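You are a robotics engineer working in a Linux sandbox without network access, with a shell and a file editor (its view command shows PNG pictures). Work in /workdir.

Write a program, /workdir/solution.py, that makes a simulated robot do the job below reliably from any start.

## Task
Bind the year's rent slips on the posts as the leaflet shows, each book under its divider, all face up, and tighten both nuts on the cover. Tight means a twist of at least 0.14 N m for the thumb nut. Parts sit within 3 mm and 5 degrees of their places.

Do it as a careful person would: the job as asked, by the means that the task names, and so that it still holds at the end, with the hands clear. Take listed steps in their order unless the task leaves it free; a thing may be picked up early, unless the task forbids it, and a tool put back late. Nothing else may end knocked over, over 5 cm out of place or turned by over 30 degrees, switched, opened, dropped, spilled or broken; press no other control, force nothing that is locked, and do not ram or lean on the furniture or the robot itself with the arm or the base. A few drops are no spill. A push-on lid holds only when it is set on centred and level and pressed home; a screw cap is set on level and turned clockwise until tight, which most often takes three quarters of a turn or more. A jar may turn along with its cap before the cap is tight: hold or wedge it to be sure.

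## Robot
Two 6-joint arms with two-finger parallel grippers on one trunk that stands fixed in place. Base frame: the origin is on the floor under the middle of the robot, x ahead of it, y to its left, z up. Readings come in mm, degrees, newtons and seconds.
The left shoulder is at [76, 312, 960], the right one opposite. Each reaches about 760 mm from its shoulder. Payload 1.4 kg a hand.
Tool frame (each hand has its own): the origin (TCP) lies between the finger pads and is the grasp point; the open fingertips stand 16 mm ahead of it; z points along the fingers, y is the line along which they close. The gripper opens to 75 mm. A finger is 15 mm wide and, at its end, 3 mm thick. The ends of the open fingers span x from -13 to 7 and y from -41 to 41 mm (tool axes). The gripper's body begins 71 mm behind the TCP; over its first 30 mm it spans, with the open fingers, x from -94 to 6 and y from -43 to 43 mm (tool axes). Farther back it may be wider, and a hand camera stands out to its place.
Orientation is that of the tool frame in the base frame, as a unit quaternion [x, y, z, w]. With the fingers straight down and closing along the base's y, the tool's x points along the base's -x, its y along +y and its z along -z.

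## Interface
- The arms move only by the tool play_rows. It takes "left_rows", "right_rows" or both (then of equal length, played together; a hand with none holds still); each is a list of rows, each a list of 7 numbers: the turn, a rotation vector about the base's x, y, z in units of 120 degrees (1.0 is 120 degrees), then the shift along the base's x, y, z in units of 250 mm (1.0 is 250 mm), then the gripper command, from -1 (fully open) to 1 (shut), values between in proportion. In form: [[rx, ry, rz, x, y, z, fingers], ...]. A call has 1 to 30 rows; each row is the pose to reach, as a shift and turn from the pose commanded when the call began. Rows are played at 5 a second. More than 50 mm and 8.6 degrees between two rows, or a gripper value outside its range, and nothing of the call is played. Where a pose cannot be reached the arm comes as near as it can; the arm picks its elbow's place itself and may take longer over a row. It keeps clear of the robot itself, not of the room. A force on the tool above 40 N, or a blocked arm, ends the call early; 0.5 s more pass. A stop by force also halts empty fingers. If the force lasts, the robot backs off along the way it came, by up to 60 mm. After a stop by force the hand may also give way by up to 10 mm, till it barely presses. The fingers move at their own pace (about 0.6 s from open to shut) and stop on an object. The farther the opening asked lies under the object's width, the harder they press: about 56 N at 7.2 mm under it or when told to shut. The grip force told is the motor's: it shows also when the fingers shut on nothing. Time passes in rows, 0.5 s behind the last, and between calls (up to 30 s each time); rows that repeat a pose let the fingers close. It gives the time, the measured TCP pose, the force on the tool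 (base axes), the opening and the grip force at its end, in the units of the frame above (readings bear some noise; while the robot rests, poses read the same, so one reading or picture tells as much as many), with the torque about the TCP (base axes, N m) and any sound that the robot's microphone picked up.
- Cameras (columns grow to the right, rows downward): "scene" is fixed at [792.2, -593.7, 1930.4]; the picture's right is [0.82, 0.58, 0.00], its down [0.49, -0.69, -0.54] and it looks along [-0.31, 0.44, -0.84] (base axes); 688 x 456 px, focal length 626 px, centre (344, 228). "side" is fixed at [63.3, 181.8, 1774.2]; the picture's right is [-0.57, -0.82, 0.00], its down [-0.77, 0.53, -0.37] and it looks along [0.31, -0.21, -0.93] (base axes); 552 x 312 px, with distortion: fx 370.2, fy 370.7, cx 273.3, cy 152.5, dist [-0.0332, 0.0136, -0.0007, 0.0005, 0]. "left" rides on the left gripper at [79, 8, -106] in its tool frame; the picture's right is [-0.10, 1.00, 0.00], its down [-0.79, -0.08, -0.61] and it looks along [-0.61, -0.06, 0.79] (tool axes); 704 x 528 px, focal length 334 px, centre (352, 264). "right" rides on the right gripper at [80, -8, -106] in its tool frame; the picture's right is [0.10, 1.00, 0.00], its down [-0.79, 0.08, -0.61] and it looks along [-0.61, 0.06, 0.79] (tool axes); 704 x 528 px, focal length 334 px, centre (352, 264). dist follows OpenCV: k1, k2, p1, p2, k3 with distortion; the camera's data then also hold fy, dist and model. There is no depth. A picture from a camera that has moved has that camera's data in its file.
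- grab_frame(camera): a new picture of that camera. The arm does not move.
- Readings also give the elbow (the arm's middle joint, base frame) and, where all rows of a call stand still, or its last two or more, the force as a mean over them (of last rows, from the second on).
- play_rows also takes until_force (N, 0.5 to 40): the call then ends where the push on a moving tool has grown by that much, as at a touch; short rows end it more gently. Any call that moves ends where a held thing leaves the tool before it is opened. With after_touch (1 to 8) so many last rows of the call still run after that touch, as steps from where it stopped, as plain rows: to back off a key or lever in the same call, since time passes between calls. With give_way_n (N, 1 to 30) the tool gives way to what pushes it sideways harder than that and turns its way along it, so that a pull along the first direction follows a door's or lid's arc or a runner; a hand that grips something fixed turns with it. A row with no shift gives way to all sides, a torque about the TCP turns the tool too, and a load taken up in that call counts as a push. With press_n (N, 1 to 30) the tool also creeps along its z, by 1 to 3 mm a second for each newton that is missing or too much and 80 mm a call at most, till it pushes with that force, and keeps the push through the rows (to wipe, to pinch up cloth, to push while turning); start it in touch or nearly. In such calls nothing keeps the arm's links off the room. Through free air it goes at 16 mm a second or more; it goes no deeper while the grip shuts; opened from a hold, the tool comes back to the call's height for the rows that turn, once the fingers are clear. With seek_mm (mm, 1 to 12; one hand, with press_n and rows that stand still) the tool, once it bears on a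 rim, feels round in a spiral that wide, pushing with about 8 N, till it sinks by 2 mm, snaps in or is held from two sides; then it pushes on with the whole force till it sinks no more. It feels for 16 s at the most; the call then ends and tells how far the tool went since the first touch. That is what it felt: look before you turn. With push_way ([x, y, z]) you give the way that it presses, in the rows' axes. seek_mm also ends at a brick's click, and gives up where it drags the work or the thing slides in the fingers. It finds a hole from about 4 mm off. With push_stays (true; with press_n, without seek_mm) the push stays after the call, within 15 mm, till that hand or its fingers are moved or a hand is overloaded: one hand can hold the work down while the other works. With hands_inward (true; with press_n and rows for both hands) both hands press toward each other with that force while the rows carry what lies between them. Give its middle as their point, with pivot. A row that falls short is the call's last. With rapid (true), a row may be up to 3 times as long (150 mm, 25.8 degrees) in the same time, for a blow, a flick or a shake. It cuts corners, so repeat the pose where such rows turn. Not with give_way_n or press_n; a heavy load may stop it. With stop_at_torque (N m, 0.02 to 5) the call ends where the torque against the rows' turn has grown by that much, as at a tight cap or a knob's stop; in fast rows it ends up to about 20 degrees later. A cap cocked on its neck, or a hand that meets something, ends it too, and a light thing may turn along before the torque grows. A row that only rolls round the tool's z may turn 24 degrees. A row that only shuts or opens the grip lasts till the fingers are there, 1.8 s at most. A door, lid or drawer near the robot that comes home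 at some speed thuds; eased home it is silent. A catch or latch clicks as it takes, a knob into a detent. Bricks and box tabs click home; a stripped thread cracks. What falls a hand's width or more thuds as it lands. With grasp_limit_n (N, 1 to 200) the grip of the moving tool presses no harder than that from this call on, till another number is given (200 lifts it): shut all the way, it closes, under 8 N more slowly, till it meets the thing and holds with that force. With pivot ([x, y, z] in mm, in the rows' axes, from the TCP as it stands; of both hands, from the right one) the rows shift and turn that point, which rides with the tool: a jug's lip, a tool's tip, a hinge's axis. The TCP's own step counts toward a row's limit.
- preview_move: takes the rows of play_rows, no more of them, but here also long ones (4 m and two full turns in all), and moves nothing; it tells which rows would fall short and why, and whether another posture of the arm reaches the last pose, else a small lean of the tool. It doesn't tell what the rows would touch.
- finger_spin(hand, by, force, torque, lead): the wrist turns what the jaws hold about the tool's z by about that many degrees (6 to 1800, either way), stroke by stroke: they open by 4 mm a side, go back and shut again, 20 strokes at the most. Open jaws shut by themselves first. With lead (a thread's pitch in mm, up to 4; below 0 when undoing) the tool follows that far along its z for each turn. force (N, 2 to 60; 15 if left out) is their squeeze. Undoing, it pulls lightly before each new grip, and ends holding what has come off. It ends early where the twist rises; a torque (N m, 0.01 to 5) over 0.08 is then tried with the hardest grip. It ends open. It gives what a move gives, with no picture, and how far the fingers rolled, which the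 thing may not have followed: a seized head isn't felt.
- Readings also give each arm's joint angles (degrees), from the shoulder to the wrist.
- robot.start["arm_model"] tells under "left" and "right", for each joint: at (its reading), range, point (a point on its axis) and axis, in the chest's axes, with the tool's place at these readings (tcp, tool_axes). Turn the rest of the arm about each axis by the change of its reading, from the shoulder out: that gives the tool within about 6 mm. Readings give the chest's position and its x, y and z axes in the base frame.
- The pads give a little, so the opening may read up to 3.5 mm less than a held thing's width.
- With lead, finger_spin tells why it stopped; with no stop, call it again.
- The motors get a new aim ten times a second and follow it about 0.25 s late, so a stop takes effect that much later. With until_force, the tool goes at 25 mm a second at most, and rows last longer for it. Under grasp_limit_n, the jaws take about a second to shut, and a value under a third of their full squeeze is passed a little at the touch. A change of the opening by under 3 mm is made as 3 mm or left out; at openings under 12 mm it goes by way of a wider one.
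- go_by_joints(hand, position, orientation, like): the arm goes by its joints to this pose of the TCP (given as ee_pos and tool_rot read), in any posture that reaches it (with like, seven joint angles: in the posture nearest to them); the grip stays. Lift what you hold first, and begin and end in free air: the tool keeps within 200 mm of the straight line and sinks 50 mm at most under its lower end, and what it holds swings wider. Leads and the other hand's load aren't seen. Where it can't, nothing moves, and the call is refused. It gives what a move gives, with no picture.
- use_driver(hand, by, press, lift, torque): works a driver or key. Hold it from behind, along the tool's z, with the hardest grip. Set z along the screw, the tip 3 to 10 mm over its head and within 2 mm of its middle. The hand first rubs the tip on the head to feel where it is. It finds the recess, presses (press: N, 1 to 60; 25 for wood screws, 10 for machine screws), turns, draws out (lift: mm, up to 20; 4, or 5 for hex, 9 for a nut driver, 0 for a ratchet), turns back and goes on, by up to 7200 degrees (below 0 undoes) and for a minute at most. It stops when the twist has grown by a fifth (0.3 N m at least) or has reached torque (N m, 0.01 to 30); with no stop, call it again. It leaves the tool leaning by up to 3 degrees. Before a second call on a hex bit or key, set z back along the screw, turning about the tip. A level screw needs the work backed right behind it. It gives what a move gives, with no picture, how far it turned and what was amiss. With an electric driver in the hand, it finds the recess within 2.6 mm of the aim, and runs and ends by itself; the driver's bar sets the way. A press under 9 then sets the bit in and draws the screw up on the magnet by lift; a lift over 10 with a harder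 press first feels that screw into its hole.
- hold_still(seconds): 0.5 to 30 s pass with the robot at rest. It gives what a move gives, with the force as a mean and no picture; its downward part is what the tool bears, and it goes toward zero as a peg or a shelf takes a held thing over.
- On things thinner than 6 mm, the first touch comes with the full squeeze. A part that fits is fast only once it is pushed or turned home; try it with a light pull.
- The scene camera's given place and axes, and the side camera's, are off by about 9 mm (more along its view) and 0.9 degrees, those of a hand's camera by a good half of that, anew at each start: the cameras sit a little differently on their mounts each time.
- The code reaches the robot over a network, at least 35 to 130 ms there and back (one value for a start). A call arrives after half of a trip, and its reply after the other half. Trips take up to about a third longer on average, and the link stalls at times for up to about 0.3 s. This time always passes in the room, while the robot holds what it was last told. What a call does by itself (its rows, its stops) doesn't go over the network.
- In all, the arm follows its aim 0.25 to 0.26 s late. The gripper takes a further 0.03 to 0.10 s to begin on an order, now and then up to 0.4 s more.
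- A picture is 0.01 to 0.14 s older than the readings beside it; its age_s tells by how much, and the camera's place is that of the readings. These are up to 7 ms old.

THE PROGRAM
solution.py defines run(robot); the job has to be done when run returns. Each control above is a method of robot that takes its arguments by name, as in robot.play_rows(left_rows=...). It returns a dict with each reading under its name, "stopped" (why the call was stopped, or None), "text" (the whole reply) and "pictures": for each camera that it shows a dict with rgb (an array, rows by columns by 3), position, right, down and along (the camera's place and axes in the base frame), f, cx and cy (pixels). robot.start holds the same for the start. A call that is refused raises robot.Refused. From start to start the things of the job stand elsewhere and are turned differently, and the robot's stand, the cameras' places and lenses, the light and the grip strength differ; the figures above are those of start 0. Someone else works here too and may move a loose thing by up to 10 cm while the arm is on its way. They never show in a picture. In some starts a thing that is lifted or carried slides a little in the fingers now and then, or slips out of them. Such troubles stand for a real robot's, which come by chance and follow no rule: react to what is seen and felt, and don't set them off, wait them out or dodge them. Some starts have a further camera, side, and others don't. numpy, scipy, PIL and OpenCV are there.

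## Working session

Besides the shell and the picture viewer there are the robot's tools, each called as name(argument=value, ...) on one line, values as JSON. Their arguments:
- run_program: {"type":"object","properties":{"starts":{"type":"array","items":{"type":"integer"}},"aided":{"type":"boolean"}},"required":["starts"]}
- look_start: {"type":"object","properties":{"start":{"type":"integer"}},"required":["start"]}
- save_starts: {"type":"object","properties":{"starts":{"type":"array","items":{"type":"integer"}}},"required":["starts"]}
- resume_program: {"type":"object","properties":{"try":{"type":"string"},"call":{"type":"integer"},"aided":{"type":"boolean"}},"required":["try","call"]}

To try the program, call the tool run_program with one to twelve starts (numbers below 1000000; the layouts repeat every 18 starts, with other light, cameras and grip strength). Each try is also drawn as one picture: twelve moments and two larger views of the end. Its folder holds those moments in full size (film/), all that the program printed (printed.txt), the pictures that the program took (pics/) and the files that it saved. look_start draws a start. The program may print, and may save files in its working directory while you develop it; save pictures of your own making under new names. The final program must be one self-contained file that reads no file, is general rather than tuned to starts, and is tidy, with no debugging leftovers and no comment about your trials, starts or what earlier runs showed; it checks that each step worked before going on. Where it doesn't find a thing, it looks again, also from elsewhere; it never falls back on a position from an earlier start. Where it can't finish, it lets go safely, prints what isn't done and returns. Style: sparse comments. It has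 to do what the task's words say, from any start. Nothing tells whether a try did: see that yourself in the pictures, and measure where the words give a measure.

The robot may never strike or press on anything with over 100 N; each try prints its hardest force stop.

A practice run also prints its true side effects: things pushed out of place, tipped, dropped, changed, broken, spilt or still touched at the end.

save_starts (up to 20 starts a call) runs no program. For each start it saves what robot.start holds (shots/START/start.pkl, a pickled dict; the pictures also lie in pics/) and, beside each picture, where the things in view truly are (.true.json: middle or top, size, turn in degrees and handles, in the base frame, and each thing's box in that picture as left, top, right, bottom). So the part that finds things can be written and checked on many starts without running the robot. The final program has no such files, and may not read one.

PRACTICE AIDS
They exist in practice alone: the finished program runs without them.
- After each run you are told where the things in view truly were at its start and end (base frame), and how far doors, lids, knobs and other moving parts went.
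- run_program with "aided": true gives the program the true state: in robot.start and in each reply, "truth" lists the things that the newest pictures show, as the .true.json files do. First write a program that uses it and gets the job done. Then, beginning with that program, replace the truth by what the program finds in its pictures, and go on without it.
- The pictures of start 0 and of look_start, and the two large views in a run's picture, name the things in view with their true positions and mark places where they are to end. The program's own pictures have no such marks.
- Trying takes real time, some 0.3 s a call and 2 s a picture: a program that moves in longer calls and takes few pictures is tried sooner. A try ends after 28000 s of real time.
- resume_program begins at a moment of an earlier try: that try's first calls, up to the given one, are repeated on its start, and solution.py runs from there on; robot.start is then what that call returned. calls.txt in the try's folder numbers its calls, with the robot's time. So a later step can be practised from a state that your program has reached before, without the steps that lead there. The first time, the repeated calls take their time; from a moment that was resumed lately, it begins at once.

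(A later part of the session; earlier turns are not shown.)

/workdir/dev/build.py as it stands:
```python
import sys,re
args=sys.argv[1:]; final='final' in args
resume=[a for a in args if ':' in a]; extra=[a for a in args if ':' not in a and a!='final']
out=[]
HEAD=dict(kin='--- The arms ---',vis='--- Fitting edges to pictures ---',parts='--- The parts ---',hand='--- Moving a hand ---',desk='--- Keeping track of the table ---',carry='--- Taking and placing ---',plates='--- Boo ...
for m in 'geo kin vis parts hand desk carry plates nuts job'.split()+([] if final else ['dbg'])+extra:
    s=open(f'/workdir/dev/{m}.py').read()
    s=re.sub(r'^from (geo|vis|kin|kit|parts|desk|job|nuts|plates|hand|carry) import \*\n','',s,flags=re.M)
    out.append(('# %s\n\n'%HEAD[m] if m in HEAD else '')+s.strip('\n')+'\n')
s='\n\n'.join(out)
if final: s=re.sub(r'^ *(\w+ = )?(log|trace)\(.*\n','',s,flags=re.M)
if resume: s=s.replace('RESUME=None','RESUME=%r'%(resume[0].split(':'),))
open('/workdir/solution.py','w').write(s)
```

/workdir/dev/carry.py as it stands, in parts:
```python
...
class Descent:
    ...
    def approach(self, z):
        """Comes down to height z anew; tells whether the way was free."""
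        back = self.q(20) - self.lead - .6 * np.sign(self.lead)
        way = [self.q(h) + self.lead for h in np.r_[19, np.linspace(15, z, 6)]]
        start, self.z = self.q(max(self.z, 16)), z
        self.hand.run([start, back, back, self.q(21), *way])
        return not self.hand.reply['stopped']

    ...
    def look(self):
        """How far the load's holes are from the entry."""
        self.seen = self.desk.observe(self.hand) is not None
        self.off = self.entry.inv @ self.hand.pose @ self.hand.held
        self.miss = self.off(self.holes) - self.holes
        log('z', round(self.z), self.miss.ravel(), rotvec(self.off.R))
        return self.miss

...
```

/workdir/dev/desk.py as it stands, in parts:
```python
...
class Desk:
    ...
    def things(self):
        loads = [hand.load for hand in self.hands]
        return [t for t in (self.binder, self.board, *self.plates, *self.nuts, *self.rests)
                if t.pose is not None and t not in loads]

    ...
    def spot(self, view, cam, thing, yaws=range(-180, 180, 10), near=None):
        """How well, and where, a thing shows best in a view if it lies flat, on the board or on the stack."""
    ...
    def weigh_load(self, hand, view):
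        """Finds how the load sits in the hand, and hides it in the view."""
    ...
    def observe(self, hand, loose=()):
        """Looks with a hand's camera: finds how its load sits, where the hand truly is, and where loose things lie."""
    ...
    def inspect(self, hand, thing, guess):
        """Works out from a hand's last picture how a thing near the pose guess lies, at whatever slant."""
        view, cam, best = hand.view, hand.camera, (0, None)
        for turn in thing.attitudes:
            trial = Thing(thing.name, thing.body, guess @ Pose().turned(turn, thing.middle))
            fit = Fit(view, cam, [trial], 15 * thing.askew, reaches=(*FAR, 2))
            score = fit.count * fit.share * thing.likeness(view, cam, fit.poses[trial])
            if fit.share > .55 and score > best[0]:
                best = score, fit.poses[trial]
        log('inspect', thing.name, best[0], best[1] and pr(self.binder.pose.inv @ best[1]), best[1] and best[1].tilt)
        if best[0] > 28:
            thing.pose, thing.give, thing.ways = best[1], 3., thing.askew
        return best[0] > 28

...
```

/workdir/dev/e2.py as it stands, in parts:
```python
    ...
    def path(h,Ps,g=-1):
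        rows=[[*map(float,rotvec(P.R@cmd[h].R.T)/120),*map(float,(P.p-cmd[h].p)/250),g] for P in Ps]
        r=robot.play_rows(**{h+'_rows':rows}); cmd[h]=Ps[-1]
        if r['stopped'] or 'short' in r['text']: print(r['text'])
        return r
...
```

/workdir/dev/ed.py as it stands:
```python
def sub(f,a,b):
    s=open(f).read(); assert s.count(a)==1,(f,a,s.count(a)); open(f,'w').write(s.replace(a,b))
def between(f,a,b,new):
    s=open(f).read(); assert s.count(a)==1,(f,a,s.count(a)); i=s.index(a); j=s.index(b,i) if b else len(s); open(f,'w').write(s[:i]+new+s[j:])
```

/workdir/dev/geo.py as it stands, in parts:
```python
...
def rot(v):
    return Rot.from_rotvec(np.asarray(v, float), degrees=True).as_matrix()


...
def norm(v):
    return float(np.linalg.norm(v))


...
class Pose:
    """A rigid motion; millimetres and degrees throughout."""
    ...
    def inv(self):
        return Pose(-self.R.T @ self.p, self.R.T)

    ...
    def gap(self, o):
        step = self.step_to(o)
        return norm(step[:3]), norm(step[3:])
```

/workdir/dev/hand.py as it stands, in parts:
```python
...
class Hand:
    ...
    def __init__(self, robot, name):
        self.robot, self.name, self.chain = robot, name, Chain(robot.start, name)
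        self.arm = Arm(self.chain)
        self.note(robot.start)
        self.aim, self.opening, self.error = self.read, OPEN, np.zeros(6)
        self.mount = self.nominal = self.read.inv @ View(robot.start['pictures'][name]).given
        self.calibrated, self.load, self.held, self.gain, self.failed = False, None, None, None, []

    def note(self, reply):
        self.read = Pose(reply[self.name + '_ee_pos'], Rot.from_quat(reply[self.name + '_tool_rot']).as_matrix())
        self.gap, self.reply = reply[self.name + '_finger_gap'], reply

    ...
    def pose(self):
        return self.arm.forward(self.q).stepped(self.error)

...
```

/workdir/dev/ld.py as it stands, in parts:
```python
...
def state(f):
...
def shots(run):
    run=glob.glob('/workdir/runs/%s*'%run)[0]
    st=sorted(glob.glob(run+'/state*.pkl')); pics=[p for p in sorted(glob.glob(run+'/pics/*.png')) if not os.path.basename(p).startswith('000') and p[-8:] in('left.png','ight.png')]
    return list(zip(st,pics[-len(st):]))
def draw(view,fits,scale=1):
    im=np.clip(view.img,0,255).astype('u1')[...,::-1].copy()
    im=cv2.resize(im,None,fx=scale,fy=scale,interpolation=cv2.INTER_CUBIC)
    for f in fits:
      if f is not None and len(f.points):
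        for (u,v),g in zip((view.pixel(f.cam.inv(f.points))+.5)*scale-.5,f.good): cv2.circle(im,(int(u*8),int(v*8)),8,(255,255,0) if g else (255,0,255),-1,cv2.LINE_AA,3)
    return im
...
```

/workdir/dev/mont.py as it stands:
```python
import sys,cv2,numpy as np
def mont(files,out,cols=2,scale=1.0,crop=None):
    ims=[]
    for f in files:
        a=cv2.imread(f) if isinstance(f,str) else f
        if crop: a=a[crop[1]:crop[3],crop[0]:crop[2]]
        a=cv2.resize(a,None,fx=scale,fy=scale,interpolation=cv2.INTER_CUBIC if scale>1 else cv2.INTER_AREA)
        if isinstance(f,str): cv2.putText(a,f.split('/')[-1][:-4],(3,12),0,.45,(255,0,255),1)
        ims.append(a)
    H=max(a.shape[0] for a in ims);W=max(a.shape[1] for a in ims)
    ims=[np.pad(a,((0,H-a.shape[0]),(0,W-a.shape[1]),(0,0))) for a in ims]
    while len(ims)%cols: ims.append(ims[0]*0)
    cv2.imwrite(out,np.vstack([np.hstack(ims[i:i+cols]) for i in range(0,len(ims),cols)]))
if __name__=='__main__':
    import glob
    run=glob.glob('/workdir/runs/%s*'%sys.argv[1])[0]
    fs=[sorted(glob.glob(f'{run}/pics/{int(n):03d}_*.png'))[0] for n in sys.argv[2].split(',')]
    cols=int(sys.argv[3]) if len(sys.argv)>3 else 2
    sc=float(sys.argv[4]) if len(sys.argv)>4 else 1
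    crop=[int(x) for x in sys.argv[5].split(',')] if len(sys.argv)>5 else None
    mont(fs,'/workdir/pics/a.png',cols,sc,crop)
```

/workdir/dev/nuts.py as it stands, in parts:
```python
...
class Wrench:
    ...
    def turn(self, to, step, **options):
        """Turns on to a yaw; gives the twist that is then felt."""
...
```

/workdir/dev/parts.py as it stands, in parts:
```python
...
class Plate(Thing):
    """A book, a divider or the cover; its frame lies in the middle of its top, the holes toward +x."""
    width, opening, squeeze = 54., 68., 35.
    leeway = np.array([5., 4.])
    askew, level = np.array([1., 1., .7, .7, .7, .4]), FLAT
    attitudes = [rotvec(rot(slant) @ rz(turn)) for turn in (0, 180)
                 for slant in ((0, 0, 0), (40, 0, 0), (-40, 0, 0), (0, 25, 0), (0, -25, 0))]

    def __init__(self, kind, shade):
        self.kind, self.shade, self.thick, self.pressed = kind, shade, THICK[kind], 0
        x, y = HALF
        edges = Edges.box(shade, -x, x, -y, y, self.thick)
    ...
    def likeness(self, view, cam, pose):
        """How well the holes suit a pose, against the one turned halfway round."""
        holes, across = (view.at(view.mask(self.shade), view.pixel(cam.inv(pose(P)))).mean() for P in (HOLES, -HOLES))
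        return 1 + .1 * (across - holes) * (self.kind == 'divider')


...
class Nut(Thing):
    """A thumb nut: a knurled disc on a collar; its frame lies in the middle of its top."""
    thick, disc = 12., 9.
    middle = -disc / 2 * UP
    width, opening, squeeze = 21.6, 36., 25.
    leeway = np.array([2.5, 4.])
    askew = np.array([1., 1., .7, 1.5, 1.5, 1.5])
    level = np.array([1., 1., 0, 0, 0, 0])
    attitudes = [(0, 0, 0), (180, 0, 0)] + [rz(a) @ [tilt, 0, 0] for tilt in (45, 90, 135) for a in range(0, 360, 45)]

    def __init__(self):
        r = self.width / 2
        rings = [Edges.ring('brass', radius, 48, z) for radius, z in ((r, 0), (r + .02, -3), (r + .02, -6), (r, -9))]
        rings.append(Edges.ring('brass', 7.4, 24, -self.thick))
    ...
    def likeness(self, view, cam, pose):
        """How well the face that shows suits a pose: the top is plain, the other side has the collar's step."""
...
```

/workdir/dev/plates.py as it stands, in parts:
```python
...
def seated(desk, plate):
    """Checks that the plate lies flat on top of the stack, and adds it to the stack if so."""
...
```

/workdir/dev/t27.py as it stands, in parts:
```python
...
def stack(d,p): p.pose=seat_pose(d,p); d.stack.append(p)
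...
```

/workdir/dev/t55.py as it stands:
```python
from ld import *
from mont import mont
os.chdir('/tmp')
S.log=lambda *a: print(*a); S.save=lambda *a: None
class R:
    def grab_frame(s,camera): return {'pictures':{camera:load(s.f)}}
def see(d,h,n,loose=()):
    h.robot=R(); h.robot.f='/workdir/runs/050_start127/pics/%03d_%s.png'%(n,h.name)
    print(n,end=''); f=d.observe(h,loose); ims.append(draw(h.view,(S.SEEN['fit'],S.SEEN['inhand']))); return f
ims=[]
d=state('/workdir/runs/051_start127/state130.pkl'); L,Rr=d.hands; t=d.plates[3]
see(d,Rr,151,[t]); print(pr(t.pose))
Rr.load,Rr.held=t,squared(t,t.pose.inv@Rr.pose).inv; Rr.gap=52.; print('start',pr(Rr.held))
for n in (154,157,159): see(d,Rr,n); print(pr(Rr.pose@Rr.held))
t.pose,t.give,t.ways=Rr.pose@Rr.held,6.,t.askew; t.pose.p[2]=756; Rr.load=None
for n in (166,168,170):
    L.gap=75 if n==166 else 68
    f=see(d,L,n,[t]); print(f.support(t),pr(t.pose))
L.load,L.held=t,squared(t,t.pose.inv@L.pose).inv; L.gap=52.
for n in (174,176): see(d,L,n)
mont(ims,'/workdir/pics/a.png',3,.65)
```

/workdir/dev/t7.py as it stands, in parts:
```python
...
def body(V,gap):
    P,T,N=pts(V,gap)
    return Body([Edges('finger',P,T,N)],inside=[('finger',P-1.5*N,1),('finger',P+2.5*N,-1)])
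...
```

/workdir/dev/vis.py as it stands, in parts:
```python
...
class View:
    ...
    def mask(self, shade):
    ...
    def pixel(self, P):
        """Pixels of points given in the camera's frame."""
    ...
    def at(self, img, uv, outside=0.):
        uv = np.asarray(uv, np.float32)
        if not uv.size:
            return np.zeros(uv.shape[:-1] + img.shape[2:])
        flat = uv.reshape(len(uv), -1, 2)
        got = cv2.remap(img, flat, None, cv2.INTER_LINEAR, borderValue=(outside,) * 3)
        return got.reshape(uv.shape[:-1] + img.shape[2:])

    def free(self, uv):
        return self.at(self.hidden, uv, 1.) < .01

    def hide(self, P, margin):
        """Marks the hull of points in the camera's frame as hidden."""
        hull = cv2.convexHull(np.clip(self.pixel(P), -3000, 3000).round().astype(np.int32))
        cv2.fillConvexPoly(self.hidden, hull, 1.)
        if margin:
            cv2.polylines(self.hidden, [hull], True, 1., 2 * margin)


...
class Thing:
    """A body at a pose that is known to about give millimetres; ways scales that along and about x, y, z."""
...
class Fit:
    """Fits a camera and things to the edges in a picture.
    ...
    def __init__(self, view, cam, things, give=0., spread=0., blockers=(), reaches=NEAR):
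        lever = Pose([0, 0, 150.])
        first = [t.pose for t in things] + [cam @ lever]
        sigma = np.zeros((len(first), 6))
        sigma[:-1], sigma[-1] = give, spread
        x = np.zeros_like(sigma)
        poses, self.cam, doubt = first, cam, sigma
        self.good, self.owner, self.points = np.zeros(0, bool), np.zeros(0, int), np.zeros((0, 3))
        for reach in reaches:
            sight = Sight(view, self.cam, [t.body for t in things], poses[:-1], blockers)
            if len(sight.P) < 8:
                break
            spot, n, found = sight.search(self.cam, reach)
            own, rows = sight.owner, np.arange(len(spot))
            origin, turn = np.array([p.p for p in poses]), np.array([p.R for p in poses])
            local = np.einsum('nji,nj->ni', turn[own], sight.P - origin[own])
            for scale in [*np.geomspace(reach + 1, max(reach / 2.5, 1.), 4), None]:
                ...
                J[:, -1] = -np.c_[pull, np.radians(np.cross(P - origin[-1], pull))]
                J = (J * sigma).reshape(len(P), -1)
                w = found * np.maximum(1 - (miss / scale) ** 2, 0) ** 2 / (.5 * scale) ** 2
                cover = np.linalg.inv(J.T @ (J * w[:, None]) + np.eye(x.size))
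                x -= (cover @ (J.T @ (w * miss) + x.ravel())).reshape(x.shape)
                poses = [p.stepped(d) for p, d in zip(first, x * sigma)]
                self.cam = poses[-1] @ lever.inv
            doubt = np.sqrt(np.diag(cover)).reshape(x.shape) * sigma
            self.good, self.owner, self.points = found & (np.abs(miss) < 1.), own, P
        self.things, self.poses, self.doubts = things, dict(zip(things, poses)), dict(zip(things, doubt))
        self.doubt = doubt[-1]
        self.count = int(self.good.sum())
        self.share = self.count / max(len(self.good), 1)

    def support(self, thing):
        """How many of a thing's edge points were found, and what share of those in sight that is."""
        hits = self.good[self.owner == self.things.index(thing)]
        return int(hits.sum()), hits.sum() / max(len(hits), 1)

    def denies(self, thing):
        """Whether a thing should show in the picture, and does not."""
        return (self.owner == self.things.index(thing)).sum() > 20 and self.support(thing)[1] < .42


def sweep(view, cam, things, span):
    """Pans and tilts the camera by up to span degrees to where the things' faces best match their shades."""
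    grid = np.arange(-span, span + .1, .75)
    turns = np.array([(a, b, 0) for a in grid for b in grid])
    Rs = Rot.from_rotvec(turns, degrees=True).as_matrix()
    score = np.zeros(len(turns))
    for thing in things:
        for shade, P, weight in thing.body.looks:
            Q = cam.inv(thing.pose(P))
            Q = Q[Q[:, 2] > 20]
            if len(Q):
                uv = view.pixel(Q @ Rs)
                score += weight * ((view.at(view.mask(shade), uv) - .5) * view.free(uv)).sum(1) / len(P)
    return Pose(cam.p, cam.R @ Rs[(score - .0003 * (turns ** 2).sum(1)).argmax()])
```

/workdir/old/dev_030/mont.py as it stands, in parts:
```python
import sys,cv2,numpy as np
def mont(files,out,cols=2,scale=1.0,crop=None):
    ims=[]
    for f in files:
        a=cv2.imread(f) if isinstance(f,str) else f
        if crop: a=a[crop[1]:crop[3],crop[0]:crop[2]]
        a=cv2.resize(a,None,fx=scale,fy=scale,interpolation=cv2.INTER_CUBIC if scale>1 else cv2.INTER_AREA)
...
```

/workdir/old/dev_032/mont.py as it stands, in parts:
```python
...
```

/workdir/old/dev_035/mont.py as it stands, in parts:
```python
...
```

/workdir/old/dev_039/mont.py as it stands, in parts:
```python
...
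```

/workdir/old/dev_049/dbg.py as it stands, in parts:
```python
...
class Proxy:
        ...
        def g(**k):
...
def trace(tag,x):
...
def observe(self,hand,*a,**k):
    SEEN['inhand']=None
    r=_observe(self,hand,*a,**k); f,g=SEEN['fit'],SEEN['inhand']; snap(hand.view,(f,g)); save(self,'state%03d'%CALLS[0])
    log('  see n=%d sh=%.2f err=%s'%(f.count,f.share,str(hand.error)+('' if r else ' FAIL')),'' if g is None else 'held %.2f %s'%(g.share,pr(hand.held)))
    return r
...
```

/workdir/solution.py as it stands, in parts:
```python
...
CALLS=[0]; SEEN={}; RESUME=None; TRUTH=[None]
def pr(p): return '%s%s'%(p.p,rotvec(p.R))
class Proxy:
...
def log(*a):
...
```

View /workdir/pics/a.png

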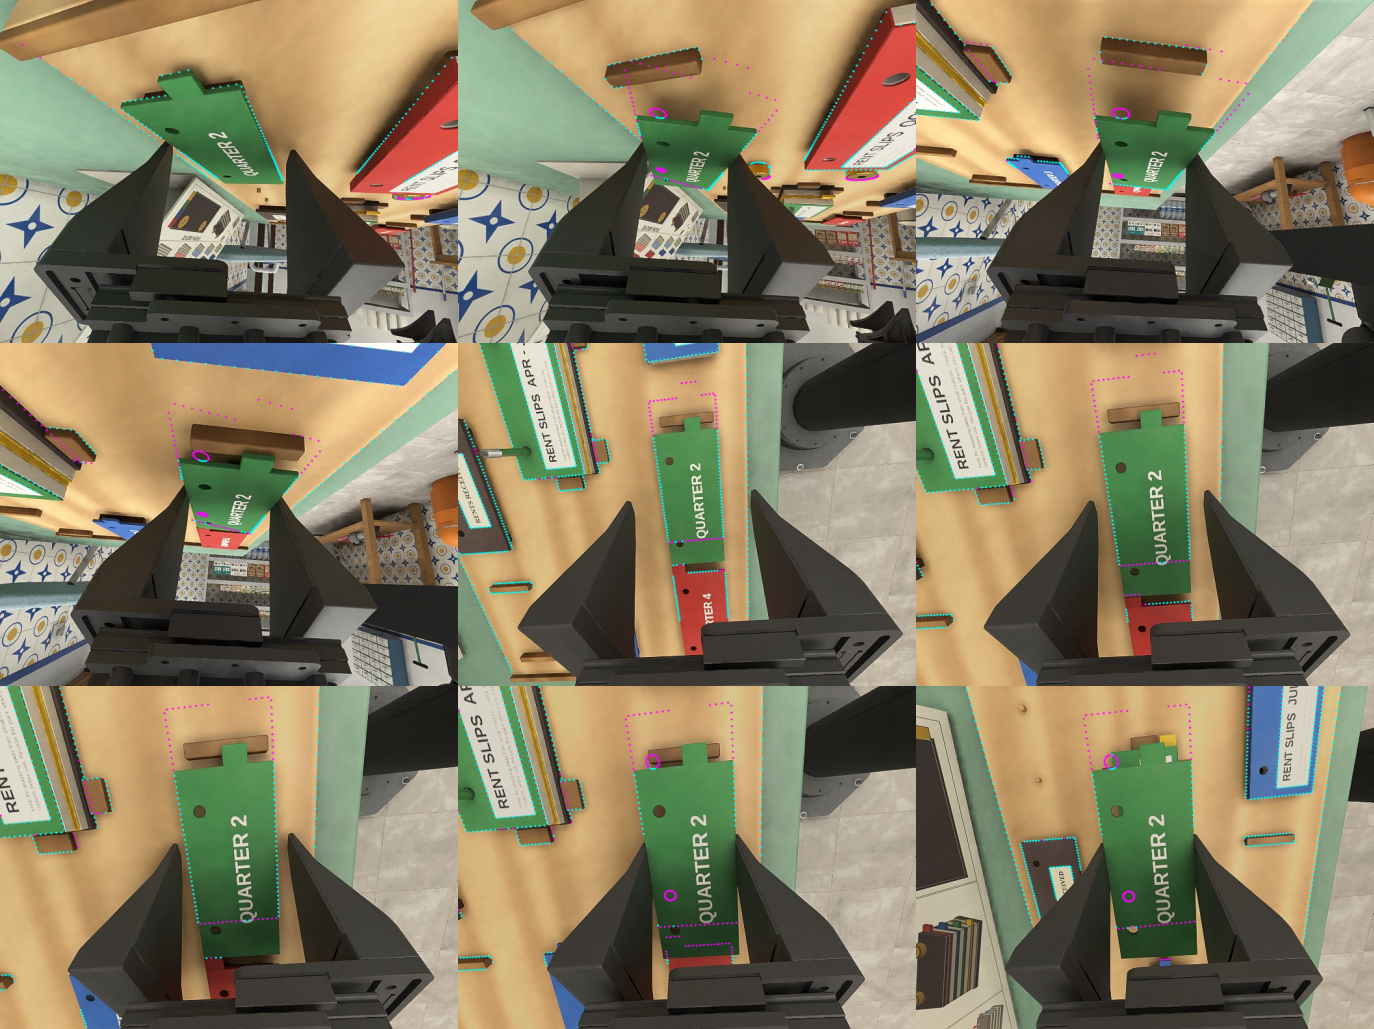

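```bash
cd /workdir && cat > dev/t56.py <<'EOF'
import glob,re,collections,numpy as np
H=collections.defaultdict(list); P=collections.defaultdict(list); O=collections.defaultdict(list)
for f in sorted(glob.glob('/workdir/runs/04[3-9]*/log.txt')):
    run=f.split('/')[-2]; cur=None
    for l in open(f):
        m=re.match(r'(\d+) (over|pick) (?:\w+ )?(book|divider|cover|nut).*\((\d+) ([\d.]+)\)',l)
        if m: cur=m[3]; O[cur].append((float(m[5]),run,m[1]))
        m=re.match(r'(\d+) .*held ([\d.]+)',l)
        if m: H[cur].append((float(m[2]),run,m[1]))
        m=re.match(r'(\d+) placed (?:\w+ )?(book|divider|cover) \((\d+) ([\d.]+)\).*\[ *(\S+) +(\S+) *\]$',l)
        if m: P[m[2]].append((float(m[4]),run,m[1],m[3],m[5],m[6]))
for name,D in (('held',H),('placed',P),('over',O)):
    for k,v in D.items():
        v.sort(); print(name,k,len(v),np.percentile([a[0] for a in v],[1,5,25,50]).round(2),' '.join('%.2f@%s:%s'%(a[0],a[1].replace('_start','/'),a[2]) for a in v[:7]))
for k,v in P.items(): print(k,np.percentile([min(float(a[4]),float(a[5])) for a in v],[0,1,5,50]),np.percentile([int(a[3]) for a in v],[0,1,5,50]))
EOF
python3 dev/t56.py
```

```text
held nut 296 [0.38 0.44 0.95 0.98] 0.35@049/122:336 0.38@046/50:319 0.38@046/55:373 0.38@046/55:375 0.38@046/55:377 0.39@049/122:331 0.39@049/122:334
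held book 1407 [0.84 0.89 0.96 0.99] 0.72@048/110:20 0.74@048/110:37 0.81@046/55:55 0.81@046/62:35 0.81@049/115:38 0.82@046/55:294 0.82@049/115:42
held divider 637 [0.73 0.81 0.87 0.92] 0.33@046/55:122 0.59@049/115:80 0.65@049/115:77 0.66@049/115:71 0.67@049/115:73 0.72@046/50:68 0.73@047/64:175
held cover 160 [0.83 0.85 0.91 0.94] 0.82@049/115:288 0.82@049/120:245 0.83@047/71:243 0.83@049/120:246 0.84@047/63:231 0.84@047/63:232 0.85@048/110:228
placed book 88 [0.93 0.96 0.99 1.  ] 0.87@046/23:100 0.94@046/23:200 0.95@046/23:147 0.96@046/23:46 0.96@046/62:224 0.96@049/120:114 0.96@049/122:36
placed divider 88 [0.92 0.95 0.97 0.99] 0.86@048/119:60 0.93@047/64:110 0.93@048/111:84 0.94@048/119:156 0.95@047/63:77 0.95@047/64:225 0.95@049/122:147
placed cover 25 [0.88 0.96 0.98 0.99] 0.86@047/63:235 0.96@048/111:311 0.97@047/71:246 0.97@049/114:230 0.97@049/115:291 0.98@046/23:246 0.98@047/57:337
over nut 191 [0.44 0.68 0.9  0.98] 0.00@047/54:403 0.44@049/122:326 0.44@049/122:328 0.47@046/50:312 0.60@046/62:396 0.64@046/23:344 0.64@048/113:265
over book 360 [0.96 0.98 1.   1.  ] 0.93@047/55:161 0.94@046/55:175 0.94@049/115:225 0.95@046/55:16 0.96@046/23:74 0.96@046/62:16 0.96@048/112:68
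over divider 304 [0.94 0.97 0.99 1.  ] 0.19@047/64:134 0.24@048/113:38 0.28@047/54:165 0.94@048/113:50 0.96@046/71:156 0.96@046/71:42 0.96@047/54:170
over cover 98 [0.86 0.9  0.96 0.98] 0.81@049/120:234 0.86@047/57:299 0.88@048/111:278 0.89@047/54:282 0.89@047/63:220 0.90@046/55:338 0.91@046/50:291
book [-0.6   -0.426  0.1    0.5  ] [163.   169.09 187.   207.  ]
divider [-0.6   -0.513 -0.365  0.3  ] [ 81.    86.22  96.35 112.  ]
cover [-1.1  -1.1  -1.08 -0.6 ] [155.   155.48 157.6  176.  ]
```

```bash
cd /workdir && cp -r dev old/dev_050 && cat dev/ed.py && sed -n '/def weigh_load/,/def track_camera/p;/def observe/,/def visit/p' dev/desk.py && sed -n '/def seated/,$p' dev/plates.py && grep -n "self.seen\|\.seen" dev/*.py | grep -v "^dev/t"
```

```text
def sub(f,a,b):
    s=open(f).read(); assert s.count(a)==1,(f,a,s.count(a)); open(f,'w').write(s.replace(a,b))
def between(f,a,b,new):
    s=open(f).read(); assert s.count(a)==1,(f,a,s.count(a)); i=s.index(a); j=s.index(b,i) if b else len(s); open(f,'w').write(s[:i]+new+s[j:])
    def weigh_load(self, hand, view):
        """Finds how the load sits in the hand, and hides it in the view."""
        plate = hand.load in self.plates
        give = (3, 3, 3, 5, 5, 3) if plate else (1.5, 1.5, .5, .7, .7, 0)
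        fits = []
        for along in (0, -3, 3) if plate else (0,):
            load = Thing('load', hand.load.close_up, hand.pose @ hand.held @ Pose([0, along, 0]))
            for reaches in ((3, 2, 2), (7, 3, 2), (24, 12, 6, 3, 2)):
                if not fits or fits[-1].share < (1 if plate else .85):
                    fits.append(Fit(view, hand.camera, [load], give, reaches=reaches))
        fit = max(fits, key=lambda f: f.count)
        trace('inhand', fit)
        if fit.share > .5:
            hand.held = hand.pose.inv @ fit.poses[fit.things[0]]
        view.hide((hand.mount.inv @ hand.held)(hand.load.corners), 4)

    def track_camera(self, hand, gives):
    def observe(self, hand, loose=()):
        """Looks with a hand's camera: finds how its load sits, where the hand truly is, and where loose things lie."""
        hand.view = hand.look()
        if hand.load is not None:
            self.weigh_load(hand, hand.view)
        marks = self.marks
        gives = [t.ways * (max(t.give, 6.) if t in loose else t.give) for t in marks]
        fit = self.track_camera(hand, gives) if hand.arm.looks else None
        anew = fit is None
        if anew:
            fit = self.find_camera(hand, gives)
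            trace('fit', fit)
            if fit.count < 300 or fit.share < (.75 if hand.arm.looks else .6):
                return None
            hand.arm.looks = []
        hand.correct(fit.cam, anew or fit.count > 300 and fit.share > .75)
        for thing in marks:
            count, share = fit.support(thing)
            free = thing.ways > 0
            give = (fit.doubts[thing][free] / thing.ways[free]).max() + .0012 * norm(thing.pose.p - fit.cam.p)
            better = give < .8 * thing.give and thing.pose.gap(fit.poses[thing])[0] < thing.give + 6
            if count > 15 and share > .5 and (thing in loose or better and fit.share > .7):
                thing.pose, thing.give = fit.poses[thing], give
        return fit

    def visit(self, point, height=150.):
def seated(desk, plate):
    """Checks that the plate lies flat on top of the stack, and adds it to the stack if so."""
    seat = seat_pose(desk, plate)
    plate.pose, plate.give, plate.ways = seat, 1., plate.askew
    desk.stack.append(plate)
    fit = desk.observe(desk.working, [plate])
    off = seat.inv @ plate.pose
    high = off(HOLES)[:, 2]
    caught = POST_SHOULDER - sum(p.thick for p in desk.stack[:-1])
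    allowed = np.clip(caught / 2, 1.7, 4.5) + .4 * plate.pressed
    log('placed', plate.name, fit and fit.support(plate), pr(off), high)
    if not fit or fit.support(plate)[1] < .6:
        plate.pose = None
    elif threaded(desk, plate) and max(high.max(), 1.2 * np.ptp(high)) < allowed:
        plate.pose, plate.ways = Pose([*plate.pose.p[:2], seat.p[2]], rz(plate.pose.yaw)), FLAT
        return True
    desk.stack.pop()
    return False


def stack_plate(desk, plate):
    """One attempt to get a plate on the stack, or a step nearer to it."""
    if plate.pose is None:
        desk.locate(plate)
    if threaded(desk, plate):
        press_home(desk, plate)
        return seated(desk, plate)
    hand, grasp, spot = plan_plate(desk, plate)
    if not pick(desk, hand, plate, grasp):
        return False
    if spot is not None:
        put_down(desk, hand, spot)
        return False
    thread_plate(desk, hand, plate)
    return seated(desk, plate)
dev/carry.py:126:        self.off, self.miss, self.seen = None, None, False
dev/carry.py:148:        self.seen = self.desk.observe(self.hand) is not None
dev/carry.py:178:            if not self.seen:
```

```bash
cd /workdir && python3 - <<'EOF'
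import sys; sys.path.insert(0,'dev')
from mont import mont
mont(['runs/049_start122/d326.jpg','runs/049_start122/d331.jpg','runs/049_start122/d336.jpg','runs/046_start50/d312.jpg','runs/046_start50/d319.jpg','runs/046_start55/d375.jpg'],'pics/a.png',3,2,(250,130,460,330))
EOF
grep -n "^32[0-9] \|^33[0-9] " runs/049_start122/log.txt | cut -c1-150 | head -24
```

```text
296:320   see n=396 sh=0.92 err=[-3.  -0.8 -1.9 -0.3  0.6 -0.2] 
297:320 inspect nut 71.0 [145.5 -34.2   2.3][ 1.9  1.4 -5.4] 2.39
298:320 nut 52.14 left [-6.8 -0.5  6. ][ -5.6 139.9   2. ]
299:322   see n=283 sh=0.88 err=[-4.7 -0.7  0.8  0.1  0.2 -0.4] 
300:322 over nut (69 0.99) [ 0.4  0.4  0. ]
301:324   see n=140 sh=0.75 err=[-3.1 -0.4  1.9 -0.  -0.3 -0.5] 
302:324 over nut (63 0.98) [ 0.7  0.3  0. ]
303:326   see n=83 sh=0.54 err=[-1.2  1.6  1.1 -0.1  0.1 -0.4] 
304:326 pick nut [-1.6  1.9] 2.67 True (21 0.44)
305:328   see n=87 sh=0.56 err=[-1.  -0.   2.8 -0.2 -0.1 -0.5] 
306:328 pick nut [ 0.9  2. ] -0.79 True (21 0.44)
307:331   see n=105 sh=0.73 err=[ 0.3  2.9  0.6  0.  -0.1 -0.2] held 0.39 [-1.6 -0.   9. ][   5.8 -139.7   -2.1]
308:332 AIM [ 0.2 -1.1  0.6 -1.1  0.5  0.6]
309:334   see n=354 sh=0.95 err=[-1.8  0.1  1.1  0.2 -0.2 -0.3] held 0.39 [-1.6 -0.   9. ][   5.8 -139.7   -2.1]
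310:336   see n=351 sh=0.93 err=[-0.2  1.8  1.7  0.1 -0.2 -0.2] held 0.35 [-1.6 -0.   9. ][   5.8 -139.7   -2.1]
311:336 z 5 [-3.3  3.   2.1] [ 0.2  0.4  0.2]
312:338   see n=339 sh=0.93 err=[-0.4  1.9  1.7  0.1 -0.2 -0.2] held 0.39 [-1.6 -0.   9. ][   5.8 -139.7   -2.1]
313:338 z 5 [ 0.6 -0.4  3.3] [-0.2  0.4 -0.1]
```

View /workdir/pics/a.png

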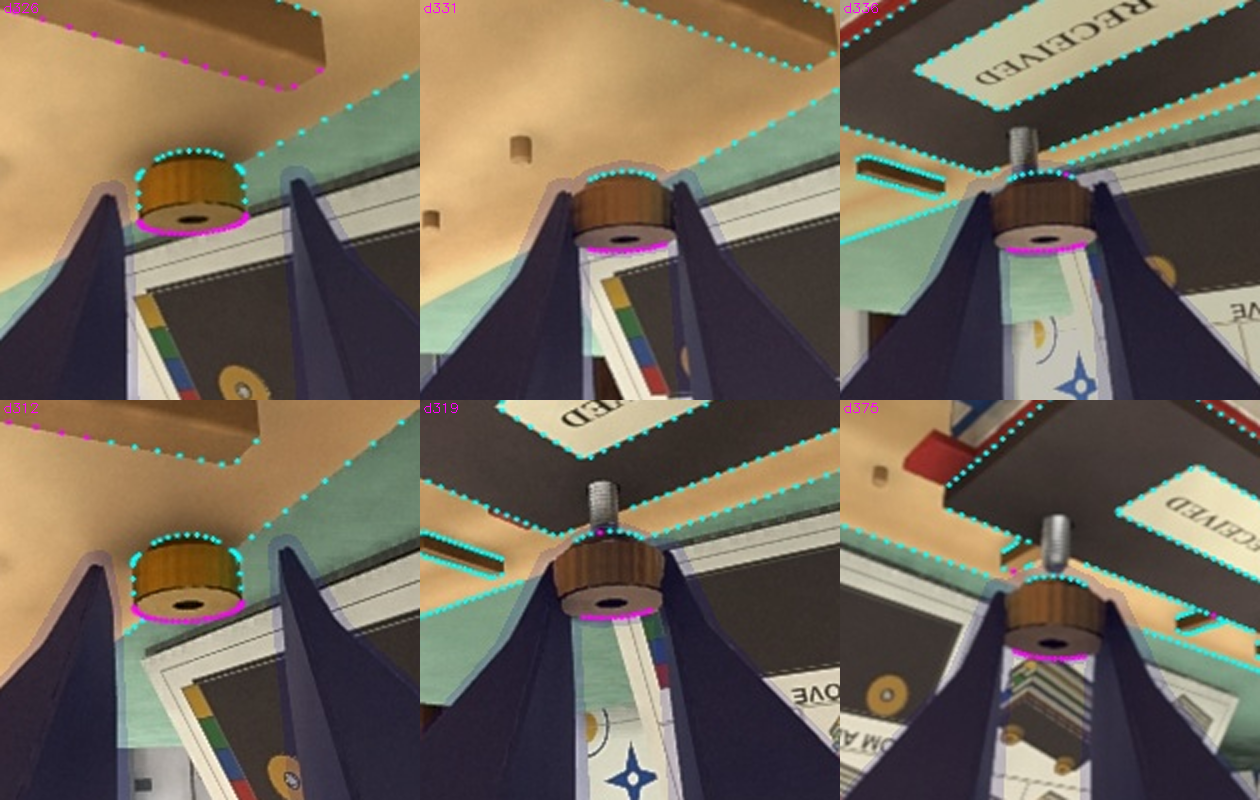

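```bash
cd /workdir/dev && python3 - <<'EOF'
from ed import *
sub('vis.py',"""        self.good, self.owner, self.points = np.zeros(0, bool), np.zeros(0, int), np.zeros((0, 3))
""","""        self.good = self.ends = np.zeros(0, bool)
        self.owner, self.points = np.zeros(0, int), np.zeros((0, 3))
""")
sub('vis.py',"""            self.good, self.owner, self.points = found & (np.abs(miss) < 1.), own, P
""","""            self.good, self.owner, self.points = found & (np.abs(miss) < 1.), own, P
            self.ends = np.abs((sight.N * turn[own, :, 1]).sum(1)) > .99
""")
between('vis.py','    def support(self, thing):','\n\ndef sweep','''    def support(self, thing):
        """How many of a thing's edge points were found, and what share of those in sight that is.

        Long edges match anywhere along their line, so the share counts only as far as the ends bear it out.
        """
        own = self.owner == self.things.index(thing)
        hits, ends = self.good[own], self.good[own & self.ends]
        return int(hits.sum()), min(hits.sum() / max(len(hits), 1), 2 * ends.mean() if len(ends) > 11 else 1)

    def denies(self, thing):
        """Whether a thing should show in the picture, and does not."""
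        return (self.owner == self.things.index(thing)).sum() > 20 and self.support(thing)[1] < thing.least_share
''')
sub('parts.py',"    width, opening, squeeze = 54., 68., 35.\n","    width, opening, squeeze, least_share = 54., 68., 35., .55\n")
sub('parts.py',"    width, opening, squeeze = 21.6, 36., 25.\n","    width, opening, squeeze, least_share = 21.6, 36., 25., .3\n")
between('desk.py','    def weigh_load','    def track_camera','''    def weigh_load(self, hand, view):
        """Finds how the load sits in the hand, and hides it in the view; a plate may have slid or tipped far."""
        plate, reaches = hand.load in self.plates, ((3, 2, 2), (7, 3, 2), (24, 12, 6, 3, 2))
        if plate:
            give, guesses = (3, 3, 3, 5, 5, 3), [(1, along, 0, r) for along in (0, -3, 3) for r in reaches]
            guesses += [(.72, along, tilt, reaches[2]) for tilt in (0, -12, 12) for along in range(-36, 37, 6)]
        else:
            give, guesses = (1.5, 1.5, .5, .7, .7, 0), [(.85, 0, 0, r) for r in reaches]
        best = -1, 0, None
        for enough, along, tilt, r in guesses:
            if best[1] < enough:
                guess = hand.pose @ hand.held @ Pose([0, along, 0], rot([tilt, 0, 0]))
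                load = Thing('load', hand.load.close_up, guess)
                fit = Fit(view, hand.camera, [load], give, reaches=r)
                count, share = fit.support(load)
                trace('inhand' if count * share > best[0] else 'other', fit)
                best = max(best, (count * share, share, fit.poses[load]), key=first_item)
        if best[1] > .5:
            hand.held = hand.pose.inv @ best[2]
        hand.unsure = plate and best[1] <= .5
        view.hide((hand.mount.inv @ hand.held)(hand.load.corners), 4)

''')
sub('desk.py',"""            score = fit.count * fit.share * thing.likeness(view, cam, fit.poses[trial])
            if fit.share > .55 and score > best[0]:""","""            count, share = fit.support(trial)
            score = count * share * thing.likeness(view, cam, fit.poses[trial])
            if share > .55 and score > best[0]:""")
sub('hand.py',"""        self.calibrated, self.load, self.held, self.gain, self.failed = False, None, None, None, []
""","""        self.calibrated, self.gain, self.failed = False, None, []
        self.load, self.held, self.unsure = None, None, False
""")
sub('carry.py',"self.seen = self.desk.observe(self.hand) is not None","self.seen = self.desk.observe(self.hand) is not None and not self.hand.unsure")
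sub('plates.py',"fit.support(plate)[1] < .6:","fit.support(plate)[1] < .78 - .03 * min(plate.pressed, 3):")
sub('dbg.py',"'held %.2f %s'%(g.share,","'held %.2f %s'%(g.support(g.things[0])[1],")
EOF
sed -n '/def enter/,$p' carry.py; python3 build.py && python3 t55.py
```

```text
    def enter(self, sink):
        """Gets the holes over the posts by sink millimetres; after a miss it tries the likeliest spot that is left."""
        spots = grid(-3.5, 3.5, -3.5, 3.5, .25)[:, :2]

        def near(point, spread):
            return np.exp(-((spots - point) ** 2).sum(1) / (2 * spread ** 2))

        belief, toward, first = near(0, .9) + .1 * near(0, 2.), np.zeros(2), self.line
        for attempt in range(20):
            far, turned = first.gap(self.line)
            if far > 30 or turned > 15 or not self.approach(5):
                break
            miss = self.look()
            if not self.seen:
                continue
            turn = self.entry.R @ rotvec(self.off.R)
            centre = (self.hand.read @ self.hand.held)(self.holes.mean(0)) - self.z * UP
            if np.linalg.norm(miss[:, :2] - toward, axis=1).max() < 1. + .02 * attempt:
                self.to(self.z - miss[:, 2].max() - 7)
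                if self.look()[:, 2].max() > -sink:
                    self.rub(5)
                if self.miss[:, 2].max() < -sink:
                    return
                belief *= 1 - .75 * near(miss[:, :2].mean(0), .8)
                toward = spots[belief.argmax()]
                self.to(10, 4)
            shift = (miss.mean(0) - [*toward, 5]) * [1, 1, .6]
            gain = .7 if attempt else 1.
            self.line = self.line.turned(-gain * turn, centre).shifted(-gain * self.entry.R @ shift)
        raise Mishap(f'the {self.hand.load.name} did not go on')
151  see n=171 sh=0.89 err=[-0.06  8.51  0.76  0.06  0.16  0.43] 
[ 620.02 -187.58  756.  ][ 0.   0.   1.9]
start [-2.58  0.   11.62][ 106.92 -106.92  -34.3 ]
154  see n=188 sh=0.84 err=[-0.71  2.38 -0.68 -0.07  0.43  0.38] held 1.00 [-18.14   0.25  22.03][ 105.76 -105.98  -33.39]
[ 623.7  -177.17  773.34][ -0.74  -0.02 -22.47]
157  see n=137 sh=0.90 err=[-1.88 -0.24 -1.55 -0.73 -0.31  0.41] held 0.99 [-18.33   0.23  21.98][ 105.91 -106.1   -33.32]
[ 397.71  140.22  776.58][-1.75  1.31  1.25]
159  see n=92 sh=0.81 err=[-1.33 -0.55 -1.82 -0.74  0.17  0.56] held 1.00 [-18.38   0.19  22.  ][ 105.97 -106.09  -33.16]
[ 403.51  139.75  756.17][-0.51  1.72  0.92]
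166  see n=604 sh=0.97 err=[ 0.01  0.3   0.29 -0.03 -0.65  0.27] 
(118, np.float64(1.0)) [ 404.31  139.61  755.88][-0.27 -0.4   0.63]
168  see n=329 sh=0.95 err=[ 0.33 -1.75  0.62 -0.05 -0.54 -0.02] 
(118, np.float64(1.0)) [ 404.25  139.57  755.99][-0.1  -0.43  0.66]
170  see n=253 sh=0.94 err=[ 0.71 -1.59  0.32 -0.07 -0.65 -0.02] 
(118, np.float64(1.0)) [ 404.31  139.7   755.61][-0.09 -0.4   0.64]
174  see n=191 sh=0.91 err=[ 0.12 -1.75 -0.    0.   -0.43  0.04] held 1.00 [-11.6   -0.     2.37][-116.3   116.18  -20.94]
176  see n=337 sh=0.99 err=[ 0.79  1.33  1.48  0.14 -0.21  0.24] held 0.86 [-11.71   0.01   2.55][-116.25  115.96  -21.01]
```

```bash
cd /workdir/dev && python3 - <<'EOF'
from ed import *
sub('carry.py',"""            if far > 30 or turned > 15 or not self.approach(5):""","""            if far > 30 or turned > 15 or not self.approach(5):""")
sub('carry.py',"""            miss = self.look()
            if not self.seen:
                continue
""","""            miss = self.look()
            if self.hand.unsure and attempt > 1:
                break
            if not self.seen:
                continue
""")
sub('carry.py',"""                if self.miss[:, 2].max() < -sink:
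""","""                if self.miss[:, 2].max() < -sink and not self.hand.unsure:
""")
EOF
python3 build.py && cat > t57.py <<'EOF'
from ld import *
os.chdir('/tmp')
S.log=lambda *a: None; S.save=lambda *a: None; S.snap=lambda *a: None
class R:
    def grab_frame(s,camera): return {'pictures':{camera:load(s.f)}}
for run in sys.argv[1:]:
    n=0; out=[]
    for st,pic in shots(run):
        d=state(st); h=[h for h in d.hands if h.name in pic][0]
        if len(d.stack)==9 and n>100: break
        h.robot=R(); h.robot.f=pic; held=h.held; S.SEEN['inhand']=None
        f=d.observe(h); n+=1; g=S.SEEN['inhand']
        if g is not None:
            s=g.support(g.things[0])[1]; mv=held.gap(h.held)
            if s<min(g.share-.02,.8) or mv[0]>.8 or mv[1]>1.2: out.append('%s held %s %.2f->%.2f mv %.1f %.1f'%(st[-7:-4],h.load.name,g.share,s,*mv))
        for t in f.things if f else ():
            own=f.owner==f.things.index(t)
            if own.sum()>40 and t not in d.rests and norm(t.pose.p[:2]-h.pose.p[:2])<45 and h.load is None:
                old=f.good[own].mean(); s=f.support(t)[1]
                if s<min(old-.02,.85): out.append('%s %s %.2f->%.2f'%(st[-7:-4],t.name,old,s))
    print(run,n,'; '.join(out),flush=True)
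EOF
(python3 t57.py 049_start114 049_start115 049_start116 049_start120 049_start121 049_start122 047_start55 047_start71 > /tmp/a.txt &  python3 t57.py 048_start110 048_start111 048_start112 048_start113 048_start119 047_start54 047_start63 047_start64 > /tmp/b.txt; wait); cat /tmp/a.txt /tmp/b.txt | cut -c1-900
```

```text
049_start114 101 
049_start115 114 
049_start116 124 
049_start120 101 
049_start121 103 061 held yellow divider 0.80->0.80 mv 1.9 0.5
049_start122 121 
047_start55 129 
047_start71 101 
048_start110 101 
048_start111 123 
048_start112 113 
048_start113 101 203 held red divider 0.86->0.86 mv 1.6 0.6
048_start119 101 053 held yellow divider 0.85->0.85 mv 0.8 0.3; 195 held red divider 0.84->0.84 mv 1.2 0.4; 197 held red divider 0.79->0.79 mv 1.1 0.4
047_start54 116 
047_start63 101 
047_start64 110 
```

```bash
cd /workdir/dev && cat > t58.py <<'EOF'
from ld import *
from mont import mont
os.chdir('/tmp')
_save=S.save
S.log=lambda *a: print(*a); S.save=lambda *a: None
class R:
    def grab_frame(s,camera): return {'pictures':{camera:load(s.f)}}
ims=[]
for n in (553,567):
    d=state('/workdir/runs/051_start127/state159.pkl'); L=d.hands[0]; t=d.plates[3]; L.load=None; L.gap=68 if n==553 else 75
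    L.robot=R(); L.robot.f='/workdir/runs/050_start127/pics/%03d_left.png'%n
    print(seated(d,t), t.pose); ims.append(draw(L.view,(S.SEEN['fit'],)))
    t.pose=None; d.observe(L); sc,g=d.spot(L.view,L.camera,t); print(sc,pr(g)); d.inspect(L,t,g)
mont(ims,'/workdir/pics/a.png',2,1)
d=state('/workdir/runs/051_start127/state159.pkl'); L=d.hands[0]; L.load=None; L.opening=68.; d.plates[3].pose=None
px=S.Proxy.__new__(S.Proxy); px._r=None
d.robot=px
for h in d.hands: h.robot=px
S.CALLS[0]=503; os.chdir('/workdir/runs/050_start127'); _save(d,'at503')
EOF
python3 t58.py; ls ../shots | tr '\n' ' ' | tail -c 200; cat > sync.py <<'EOF'
_tr=trace
def trace(tag,x):
    y=_tr(tag,x)
    if tag=='desk':
        for h in y.hands: h.note(SEEN['robot']._r.start); h.aim=h.read
    return y
_sp=stack_plate
def stack_plate(desk,plate):
    if plate.shade=='blue' and plate.kind=='divider': raise SystemError('cut')
    return _sp(desk,plate)
EOF
python3 build.py 050_start127:at503 sync
```

```text
  see n=457 sh=0.90 err=[-0.1   1.05  0.25  0.17 -0.18  0.19] 
placed green divider (84, np.float64(0.717948717948718)) [-0.34 -1.18  1.04][ 3.24 -2.84  1.13] [-0.4   4.08]
False None
  see n=473 sh=0.78 err=[-0.15  1.1   0.21  0.16 -0.18  0.16] 
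1.0629888862371444 [ 516.   76.  773.][  -0.   -0. -180.]
inspect green divider 104.74237515158573 [-8.23 31.35 39.59][ -0.37 -41.49   4.15] 41.48439239681253
  see n=774 sh=0.83 err=[-0.21  0.57 -0.04  0.27  0.22  0.05] 
placed green divider (54, np.float64(0.6136363636363636)) [ 0.53 -1.82 -1.03][ 1.97  0.1   0.58] [-2.43  0.32]
False None
  see n=808 sh=0.80 err=[-0.31  0.77 -0.06  0.26  0.2   0.06] 
0.8313906967639922 [ 513.   40.  773.][  0.   0.  10.]
inspect green divider 51.10736610011051 [-8.32  3.88 26.27][   7.46    5.2  -170.76] 6.080776638614875
 17 18 19 2 20 21 22 23 24 25 26 27 28 29 3 30 31 32 33 34 35 4 41 44 49 5 50 51 52 53 54 55 56 57 58 59 6 60 61 62 63 64 65 66 67 68 69 7 70 71 72 73 74 75 76 77 78 79 8 80 81 82 83 84 85 86 87 88 9 
```

save_starts(starts=[127])

```text
shots/127: start.pkl, pics/000_scene.true.json, pics/000_right.true.json, pics/000_left.true.json, pics/000_side.true.json
```

View /workdir/pics/a.png

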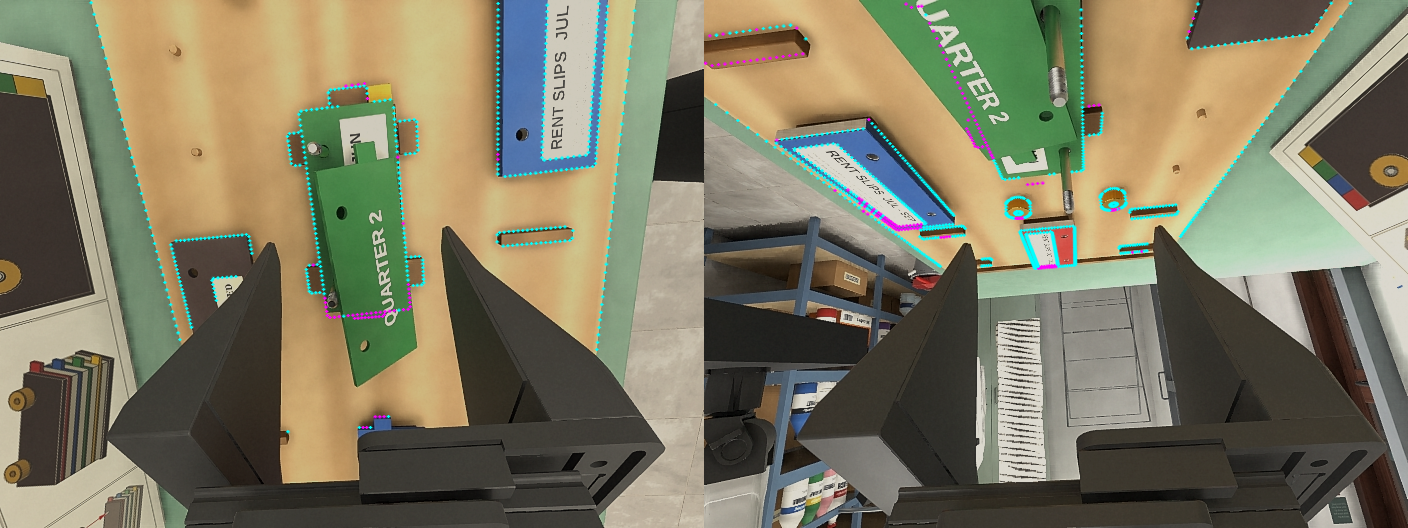

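```bash
cd /workdir/dev && python3 build.py && cat > t59.py <<'EOF'
from ld import *
import re
rows=[]
def faces(view,cam,t,pose):
    o=[]
    for shade,P,w in t.body.looks:
        if shade==t.shade and w>0:
            uv=view.pixel(cam.inv(pose(P))); fr=view.free(uv); o+=[view.at(view.mask(shade),uv)[fr].mean() if fr.any() else 9, fr.mean()]
    return o
class R:
    def grab_frame(s,camera): return {'pictures':{camera:load(s.f)}}
for f in sorted(glob.glob('/workdir/runs/04[6-9]*/log.txt')):
    run=f.split('/')[-2]; sh=dict((int(a[-7:-4]),b) for a,b in shots(run))
    for l in open(f):
        m=re.match(r'(\d+) placed \w+ divider',l)
        if m:
            n=int(m[1]); d=state('/workdir/runs/%s/state%03d.pkl'%(run,n)); h=d.working; h.robot=R(); h.robot.f=sh[n]; v=h.look(); t=d.stack[-1]
            rows.append((*faces(v,h.camera,t,t.pose),run,n,t.shade))
for k in (0,2):
    rows.sort(key=lambda r:r[k]); print(len(rows),['%.2f(%.1f) %s:%d %s'%(r[k],r[k+1],*r[4:]) for r in rows[:6]],np.median([r[k] for r in rows]), sum(r[k]==9 for r in rows))
for n in (553,567,139):
    d=state('/workdir/runs/051_start127/state162.pkl'); h=d.working; h.robot=R(); h.robot.f='/workdir/runs/050_start127/pics/%03d_left.png'%(143 if n==139 else n); S.log=S.save=S.snap=lambda *a: None
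    t=d.stack[-1]; p=t.pose; d.observe(h); print(n,faces(h.view,h.camera,t,p))
EOF
python3 t59.py
```

```text
88 ['0.90(1.0) 048_start112:111 green', '0.90(1.0) 049_start116:139 green', '0.91(1.0) 049_start121:126 green', '0.91(1.0) 046_start23:224 red', '0.91(1.0) 048_start119:106 green', '0.91(1.0) 049_start114:159 blue'] 0.9264504 0
88 ['0.75(1.0) 048_start112:246 red', '0.75(1.0) 047_start64:225 red', '1.00(1.0) 048_start112:111 green', '1.00(1.0) 049_start116:139 green', '1.00(1.0) 049_start121:126 green', '1.00(0.5) 046_start23:224 red'] 1.0 5
553 [np.float32(0.85468334), np.float64(1.0), np.float32(0.0), np.float64(1.0)]
567 [np.float32(0.73623514), np.float64(0.8888888888888888), np.float32(0.0), np.float64(1.0)]
139 [np.float32(0.5447772), np.float64(1.0), np.float32(0.0), np.float64(1.0)]
```

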